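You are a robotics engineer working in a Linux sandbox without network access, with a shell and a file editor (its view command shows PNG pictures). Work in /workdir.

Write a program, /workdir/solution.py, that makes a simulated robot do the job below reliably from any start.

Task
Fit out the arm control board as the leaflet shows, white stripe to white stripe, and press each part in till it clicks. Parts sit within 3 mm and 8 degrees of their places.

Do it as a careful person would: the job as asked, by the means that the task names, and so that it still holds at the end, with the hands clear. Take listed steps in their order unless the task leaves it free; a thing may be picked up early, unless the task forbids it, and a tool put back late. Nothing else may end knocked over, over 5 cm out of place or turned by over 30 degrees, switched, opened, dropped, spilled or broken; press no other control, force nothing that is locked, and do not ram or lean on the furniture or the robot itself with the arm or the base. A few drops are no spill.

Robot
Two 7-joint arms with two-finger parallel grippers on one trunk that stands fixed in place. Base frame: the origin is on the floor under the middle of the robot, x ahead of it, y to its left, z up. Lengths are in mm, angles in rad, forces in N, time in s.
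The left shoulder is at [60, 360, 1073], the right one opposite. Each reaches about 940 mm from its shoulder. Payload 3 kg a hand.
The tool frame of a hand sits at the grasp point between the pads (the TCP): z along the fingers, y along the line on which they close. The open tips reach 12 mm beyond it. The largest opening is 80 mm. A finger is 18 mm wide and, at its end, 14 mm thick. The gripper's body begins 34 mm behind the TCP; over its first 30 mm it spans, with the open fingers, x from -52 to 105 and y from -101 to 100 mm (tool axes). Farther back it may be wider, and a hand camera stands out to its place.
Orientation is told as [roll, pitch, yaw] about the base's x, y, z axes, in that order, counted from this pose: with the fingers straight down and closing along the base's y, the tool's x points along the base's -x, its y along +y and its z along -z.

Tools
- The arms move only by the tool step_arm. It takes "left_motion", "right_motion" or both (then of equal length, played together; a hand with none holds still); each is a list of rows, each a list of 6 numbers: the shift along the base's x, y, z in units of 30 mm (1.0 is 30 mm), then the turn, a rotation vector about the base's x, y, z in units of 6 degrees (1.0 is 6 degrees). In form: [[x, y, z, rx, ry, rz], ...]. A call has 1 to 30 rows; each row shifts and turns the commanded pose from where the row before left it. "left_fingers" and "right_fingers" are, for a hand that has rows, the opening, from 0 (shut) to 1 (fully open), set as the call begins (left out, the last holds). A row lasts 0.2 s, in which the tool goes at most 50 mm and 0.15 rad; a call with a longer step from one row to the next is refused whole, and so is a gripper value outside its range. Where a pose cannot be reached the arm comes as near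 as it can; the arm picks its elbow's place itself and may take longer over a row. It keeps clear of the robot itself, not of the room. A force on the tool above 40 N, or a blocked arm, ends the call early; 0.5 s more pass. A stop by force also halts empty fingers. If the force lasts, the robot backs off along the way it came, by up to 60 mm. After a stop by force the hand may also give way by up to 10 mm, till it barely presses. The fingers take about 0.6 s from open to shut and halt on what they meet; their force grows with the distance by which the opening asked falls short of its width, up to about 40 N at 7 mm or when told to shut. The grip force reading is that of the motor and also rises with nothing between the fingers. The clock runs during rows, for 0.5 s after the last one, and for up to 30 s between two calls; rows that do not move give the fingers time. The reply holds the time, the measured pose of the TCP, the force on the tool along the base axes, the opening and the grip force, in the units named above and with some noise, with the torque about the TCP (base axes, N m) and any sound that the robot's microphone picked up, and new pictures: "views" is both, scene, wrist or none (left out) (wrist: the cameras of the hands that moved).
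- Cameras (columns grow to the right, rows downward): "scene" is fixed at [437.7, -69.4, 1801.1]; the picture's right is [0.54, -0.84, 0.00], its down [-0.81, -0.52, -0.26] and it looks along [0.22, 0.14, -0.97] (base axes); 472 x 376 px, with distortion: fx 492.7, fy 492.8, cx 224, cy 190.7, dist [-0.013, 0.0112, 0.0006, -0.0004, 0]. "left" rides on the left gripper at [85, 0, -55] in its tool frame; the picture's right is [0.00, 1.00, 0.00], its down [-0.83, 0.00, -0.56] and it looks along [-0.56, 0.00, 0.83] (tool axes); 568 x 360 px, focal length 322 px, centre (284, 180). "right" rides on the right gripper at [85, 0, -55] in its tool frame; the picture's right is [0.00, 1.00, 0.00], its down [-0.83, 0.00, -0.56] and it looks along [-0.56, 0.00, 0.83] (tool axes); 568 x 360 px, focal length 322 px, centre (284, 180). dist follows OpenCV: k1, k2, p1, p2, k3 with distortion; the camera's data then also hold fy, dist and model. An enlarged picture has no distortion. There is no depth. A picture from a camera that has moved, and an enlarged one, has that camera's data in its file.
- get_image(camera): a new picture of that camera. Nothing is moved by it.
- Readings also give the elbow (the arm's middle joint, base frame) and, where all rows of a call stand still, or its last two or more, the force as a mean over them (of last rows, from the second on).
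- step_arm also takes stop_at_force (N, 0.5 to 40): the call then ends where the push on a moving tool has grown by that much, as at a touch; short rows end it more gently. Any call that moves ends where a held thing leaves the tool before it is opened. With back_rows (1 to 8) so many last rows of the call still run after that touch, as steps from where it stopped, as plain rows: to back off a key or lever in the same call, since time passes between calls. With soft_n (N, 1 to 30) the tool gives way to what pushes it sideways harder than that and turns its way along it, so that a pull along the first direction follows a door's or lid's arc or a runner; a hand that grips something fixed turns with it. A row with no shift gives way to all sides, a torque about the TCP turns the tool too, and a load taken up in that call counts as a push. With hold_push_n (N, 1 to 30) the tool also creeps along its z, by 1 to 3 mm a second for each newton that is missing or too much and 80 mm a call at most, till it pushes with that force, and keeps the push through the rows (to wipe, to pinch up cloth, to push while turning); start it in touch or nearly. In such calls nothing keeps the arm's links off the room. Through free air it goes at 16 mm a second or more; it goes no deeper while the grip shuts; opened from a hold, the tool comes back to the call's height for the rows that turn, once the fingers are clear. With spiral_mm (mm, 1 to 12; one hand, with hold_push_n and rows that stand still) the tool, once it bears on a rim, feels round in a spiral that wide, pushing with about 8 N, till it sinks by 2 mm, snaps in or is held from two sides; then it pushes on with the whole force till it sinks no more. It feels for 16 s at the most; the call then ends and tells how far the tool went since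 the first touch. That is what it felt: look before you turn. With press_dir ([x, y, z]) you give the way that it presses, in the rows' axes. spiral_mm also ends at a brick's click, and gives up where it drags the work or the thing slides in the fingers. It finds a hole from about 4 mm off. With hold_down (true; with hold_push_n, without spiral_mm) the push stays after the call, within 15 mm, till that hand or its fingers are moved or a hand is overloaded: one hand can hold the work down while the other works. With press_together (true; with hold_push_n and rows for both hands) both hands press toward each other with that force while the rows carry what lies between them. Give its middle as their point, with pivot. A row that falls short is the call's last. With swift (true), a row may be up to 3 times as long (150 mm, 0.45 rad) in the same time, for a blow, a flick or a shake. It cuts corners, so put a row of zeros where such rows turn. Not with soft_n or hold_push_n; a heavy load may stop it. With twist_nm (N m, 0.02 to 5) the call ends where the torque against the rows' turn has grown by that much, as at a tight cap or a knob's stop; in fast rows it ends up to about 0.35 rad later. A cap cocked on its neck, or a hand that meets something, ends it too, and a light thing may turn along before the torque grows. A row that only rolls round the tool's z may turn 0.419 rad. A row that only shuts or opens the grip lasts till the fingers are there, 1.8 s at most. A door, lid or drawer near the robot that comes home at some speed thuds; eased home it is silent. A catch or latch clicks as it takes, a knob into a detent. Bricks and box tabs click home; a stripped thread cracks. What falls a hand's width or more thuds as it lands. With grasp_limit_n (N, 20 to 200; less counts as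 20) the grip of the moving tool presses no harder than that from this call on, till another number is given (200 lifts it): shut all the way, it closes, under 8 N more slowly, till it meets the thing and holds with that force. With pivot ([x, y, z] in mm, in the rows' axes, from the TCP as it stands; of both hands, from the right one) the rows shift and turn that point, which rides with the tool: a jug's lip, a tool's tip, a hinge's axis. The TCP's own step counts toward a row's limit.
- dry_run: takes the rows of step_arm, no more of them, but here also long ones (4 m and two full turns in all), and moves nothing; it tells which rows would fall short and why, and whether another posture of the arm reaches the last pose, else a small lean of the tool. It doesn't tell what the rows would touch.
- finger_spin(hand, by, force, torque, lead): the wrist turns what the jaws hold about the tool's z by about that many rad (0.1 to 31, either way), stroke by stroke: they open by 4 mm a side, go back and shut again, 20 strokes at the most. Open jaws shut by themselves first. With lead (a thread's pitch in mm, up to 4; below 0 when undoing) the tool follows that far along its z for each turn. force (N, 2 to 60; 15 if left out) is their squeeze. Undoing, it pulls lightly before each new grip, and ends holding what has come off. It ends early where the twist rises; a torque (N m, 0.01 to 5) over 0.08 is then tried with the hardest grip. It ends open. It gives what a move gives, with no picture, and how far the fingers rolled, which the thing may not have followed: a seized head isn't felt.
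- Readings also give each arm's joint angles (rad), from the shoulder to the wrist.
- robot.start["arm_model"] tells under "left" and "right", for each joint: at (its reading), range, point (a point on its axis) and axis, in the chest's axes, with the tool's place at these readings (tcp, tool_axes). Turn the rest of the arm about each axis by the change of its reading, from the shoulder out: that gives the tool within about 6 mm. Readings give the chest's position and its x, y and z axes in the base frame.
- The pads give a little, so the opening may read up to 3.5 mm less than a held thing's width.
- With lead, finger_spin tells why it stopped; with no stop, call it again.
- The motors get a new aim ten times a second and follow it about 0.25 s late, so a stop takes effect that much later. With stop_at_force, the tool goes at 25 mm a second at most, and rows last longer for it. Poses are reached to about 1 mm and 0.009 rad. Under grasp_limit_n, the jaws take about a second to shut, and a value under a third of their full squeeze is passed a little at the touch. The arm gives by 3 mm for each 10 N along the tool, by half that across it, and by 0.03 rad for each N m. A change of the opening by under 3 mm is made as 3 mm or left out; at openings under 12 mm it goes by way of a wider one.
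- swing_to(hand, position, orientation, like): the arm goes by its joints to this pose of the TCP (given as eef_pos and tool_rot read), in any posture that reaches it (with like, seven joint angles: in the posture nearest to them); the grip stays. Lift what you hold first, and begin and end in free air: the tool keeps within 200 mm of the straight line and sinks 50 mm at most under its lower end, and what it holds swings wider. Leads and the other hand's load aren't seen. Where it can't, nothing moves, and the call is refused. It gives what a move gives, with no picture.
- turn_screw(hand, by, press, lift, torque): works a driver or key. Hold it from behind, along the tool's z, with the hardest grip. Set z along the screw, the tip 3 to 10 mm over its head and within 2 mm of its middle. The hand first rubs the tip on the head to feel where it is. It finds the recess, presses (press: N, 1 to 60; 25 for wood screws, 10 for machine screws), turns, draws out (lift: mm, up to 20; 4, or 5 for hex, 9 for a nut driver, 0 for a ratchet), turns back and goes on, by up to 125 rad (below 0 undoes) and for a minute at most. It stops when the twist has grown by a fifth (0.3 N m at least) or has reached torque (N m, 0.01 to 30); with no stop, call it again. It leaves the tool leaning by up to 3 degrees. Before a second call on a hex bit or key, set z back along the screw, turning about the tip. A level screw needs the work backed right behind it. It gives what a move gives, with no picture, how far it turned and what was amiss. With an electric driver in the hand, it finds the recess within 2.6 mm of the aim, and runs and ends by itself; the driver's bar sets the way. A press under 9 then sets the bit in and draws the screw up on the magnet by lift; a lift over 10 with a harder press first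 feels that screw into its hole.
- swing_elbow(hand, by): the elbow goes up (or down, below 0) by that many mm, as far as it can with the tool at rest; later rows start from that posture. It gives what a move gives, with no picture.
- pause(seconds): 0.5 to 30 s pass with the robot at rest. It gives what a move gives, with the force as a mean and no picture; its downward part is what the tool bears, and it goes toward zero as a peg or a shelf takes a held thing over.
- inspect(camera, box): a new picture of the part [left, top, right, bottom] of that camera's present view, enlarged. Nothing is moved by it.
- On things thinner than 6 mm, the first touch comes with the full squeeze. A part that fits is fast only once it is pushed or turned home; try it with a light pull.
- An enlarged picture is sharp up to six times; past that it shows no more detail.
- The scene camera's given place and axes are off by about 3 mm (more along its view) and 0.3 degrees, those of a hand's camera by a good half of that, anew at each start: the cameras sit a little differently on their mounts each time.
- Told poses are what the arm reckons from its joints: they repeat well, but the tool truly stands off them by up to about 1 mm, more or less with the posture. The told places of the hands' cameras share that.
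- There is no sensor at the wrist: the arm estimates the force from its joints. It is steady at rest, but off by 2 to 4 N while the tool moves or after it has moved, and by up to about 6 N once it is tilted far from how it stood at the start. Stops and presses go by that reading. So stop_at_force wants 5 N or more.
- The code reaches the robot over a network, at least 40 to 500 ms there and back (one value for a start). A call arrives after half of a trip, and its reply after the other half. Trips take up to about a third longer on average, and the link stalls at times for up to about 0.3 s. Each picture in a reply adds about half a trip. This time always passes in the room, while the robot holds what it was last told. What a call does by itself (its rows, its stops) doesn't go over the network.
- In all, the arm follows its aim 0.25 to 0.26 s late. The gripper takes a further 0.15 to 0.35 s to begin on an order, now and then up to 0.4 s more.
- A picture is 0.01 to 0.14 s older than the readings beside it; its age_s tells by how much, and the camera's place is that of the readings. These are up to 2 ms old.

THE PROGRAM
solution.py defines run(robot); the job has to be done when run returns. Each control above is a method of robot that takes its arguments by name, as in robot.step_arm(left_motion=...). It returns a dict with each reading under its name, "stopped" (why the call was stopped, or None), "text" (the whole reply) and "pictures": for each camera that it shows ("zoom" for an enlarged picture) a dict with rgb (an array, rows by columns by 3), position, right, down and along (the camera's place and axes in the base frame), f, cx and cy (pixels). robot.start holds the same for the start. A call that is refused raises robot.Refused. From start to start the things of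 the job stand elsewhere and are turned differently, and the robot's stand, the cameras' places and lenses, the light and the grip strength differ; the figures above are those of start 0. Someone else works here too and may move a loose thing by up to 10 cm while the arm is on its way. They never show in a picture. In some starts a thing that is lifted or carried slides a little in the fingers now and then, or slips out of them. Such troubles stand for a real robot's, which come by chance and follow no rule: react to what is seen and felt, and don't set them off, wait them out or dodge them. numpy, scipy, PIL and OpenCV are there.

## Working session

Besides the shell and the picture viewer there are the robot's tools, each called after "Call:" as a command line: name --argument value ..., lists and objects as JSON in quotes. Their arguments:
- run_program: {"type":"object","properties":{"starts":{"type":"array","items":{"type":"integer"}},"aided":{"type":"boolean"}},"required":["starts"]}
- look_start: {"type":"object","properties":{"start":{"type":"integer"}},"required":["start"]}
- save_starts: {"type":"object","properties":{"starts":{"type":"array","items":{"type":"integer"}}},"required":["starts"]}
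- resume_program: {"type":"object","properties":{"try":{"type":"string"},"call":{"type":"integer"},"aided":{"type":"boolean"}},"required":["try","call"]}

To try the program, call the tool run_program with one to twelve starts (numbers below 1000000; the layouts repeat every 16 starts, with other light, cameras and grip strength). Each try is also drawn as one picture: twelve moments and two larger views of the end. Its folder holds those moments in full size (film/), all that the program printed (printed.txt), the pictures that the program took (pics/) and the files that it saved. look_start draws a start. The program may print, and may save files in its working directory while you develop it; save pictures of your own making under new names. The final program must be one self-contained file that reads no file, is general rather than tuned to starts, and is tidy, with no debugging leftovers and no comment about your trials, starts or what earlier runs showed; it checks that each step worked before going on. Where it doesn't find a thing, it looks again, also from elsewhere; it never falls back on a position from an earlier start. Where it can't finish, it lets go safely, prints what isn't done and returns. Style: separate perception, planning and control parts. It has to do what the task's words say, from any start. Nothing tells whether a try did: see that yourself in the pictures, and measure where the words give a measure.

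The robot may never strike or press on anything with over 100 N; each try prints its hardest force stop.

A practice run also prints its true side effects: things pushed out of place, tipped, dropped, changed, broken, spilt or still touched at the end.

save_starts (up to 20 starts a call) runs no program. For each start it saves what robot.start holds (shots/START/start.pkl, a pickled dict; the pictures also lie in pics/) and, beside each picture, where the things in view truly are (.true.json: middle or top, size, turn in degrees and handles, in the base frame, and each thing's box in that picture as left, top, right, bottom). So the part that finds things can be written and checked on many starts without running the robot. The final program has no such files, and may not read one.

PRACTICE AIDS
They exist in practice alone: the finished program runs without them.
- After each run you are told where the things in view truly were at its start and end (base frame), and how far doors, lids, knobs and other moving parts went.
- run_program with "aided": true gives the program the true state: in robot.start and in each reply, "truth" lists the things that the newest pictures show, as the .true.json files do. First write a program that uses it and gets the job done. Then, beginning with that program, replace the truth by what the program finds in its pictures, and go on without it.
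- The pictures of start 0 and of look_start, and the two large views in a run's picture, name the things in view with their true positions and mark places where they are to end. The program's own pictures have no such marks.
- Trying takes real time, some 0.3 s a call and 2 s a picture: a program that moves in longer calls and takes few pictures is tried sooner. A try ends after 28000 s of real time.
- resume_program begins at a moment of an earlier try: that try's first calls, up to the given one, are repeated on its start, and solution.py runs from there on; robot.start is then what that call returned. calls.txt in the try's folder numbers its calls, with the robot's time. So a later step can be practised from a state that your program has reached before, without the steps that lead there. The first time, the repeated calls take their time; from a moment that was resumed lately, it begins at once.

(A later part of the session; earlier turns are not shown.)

View /workdir/tmp/b.png

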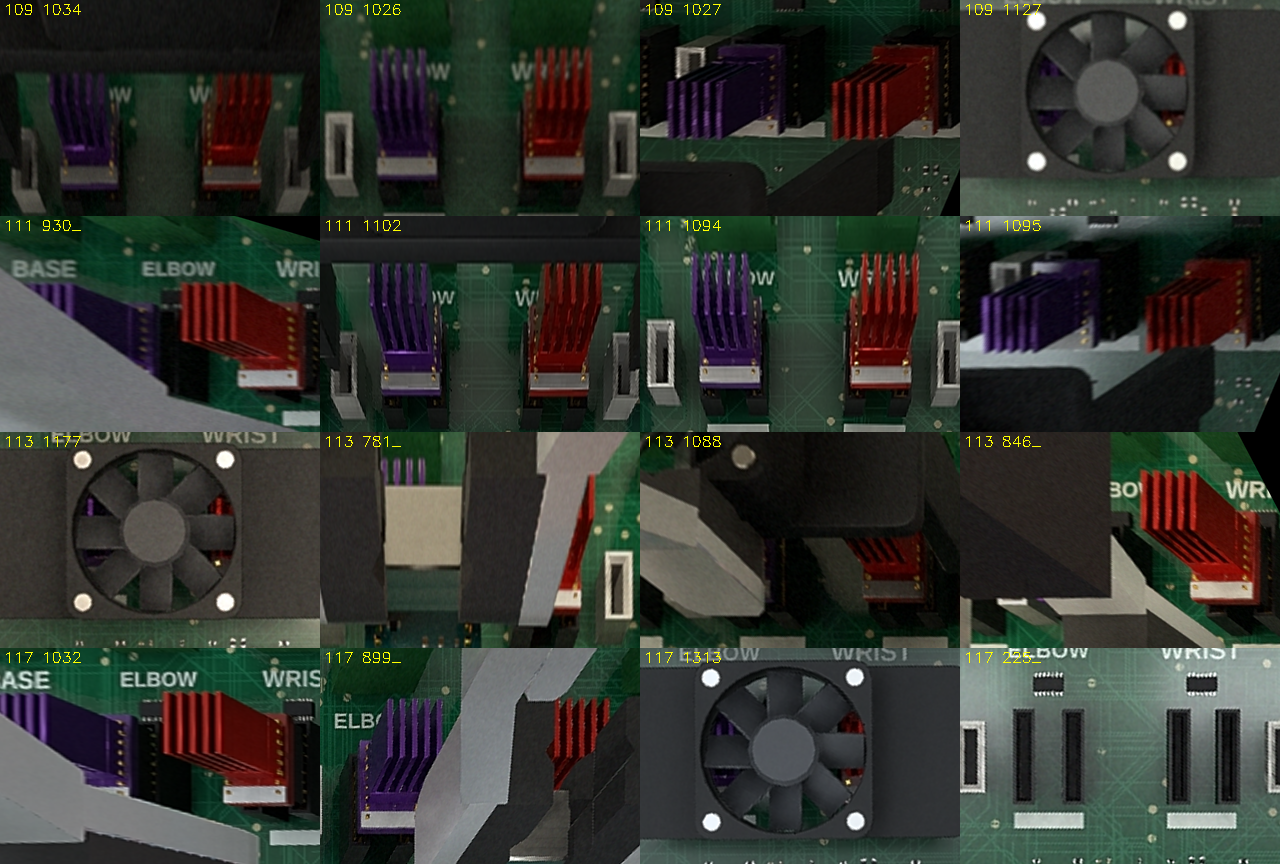

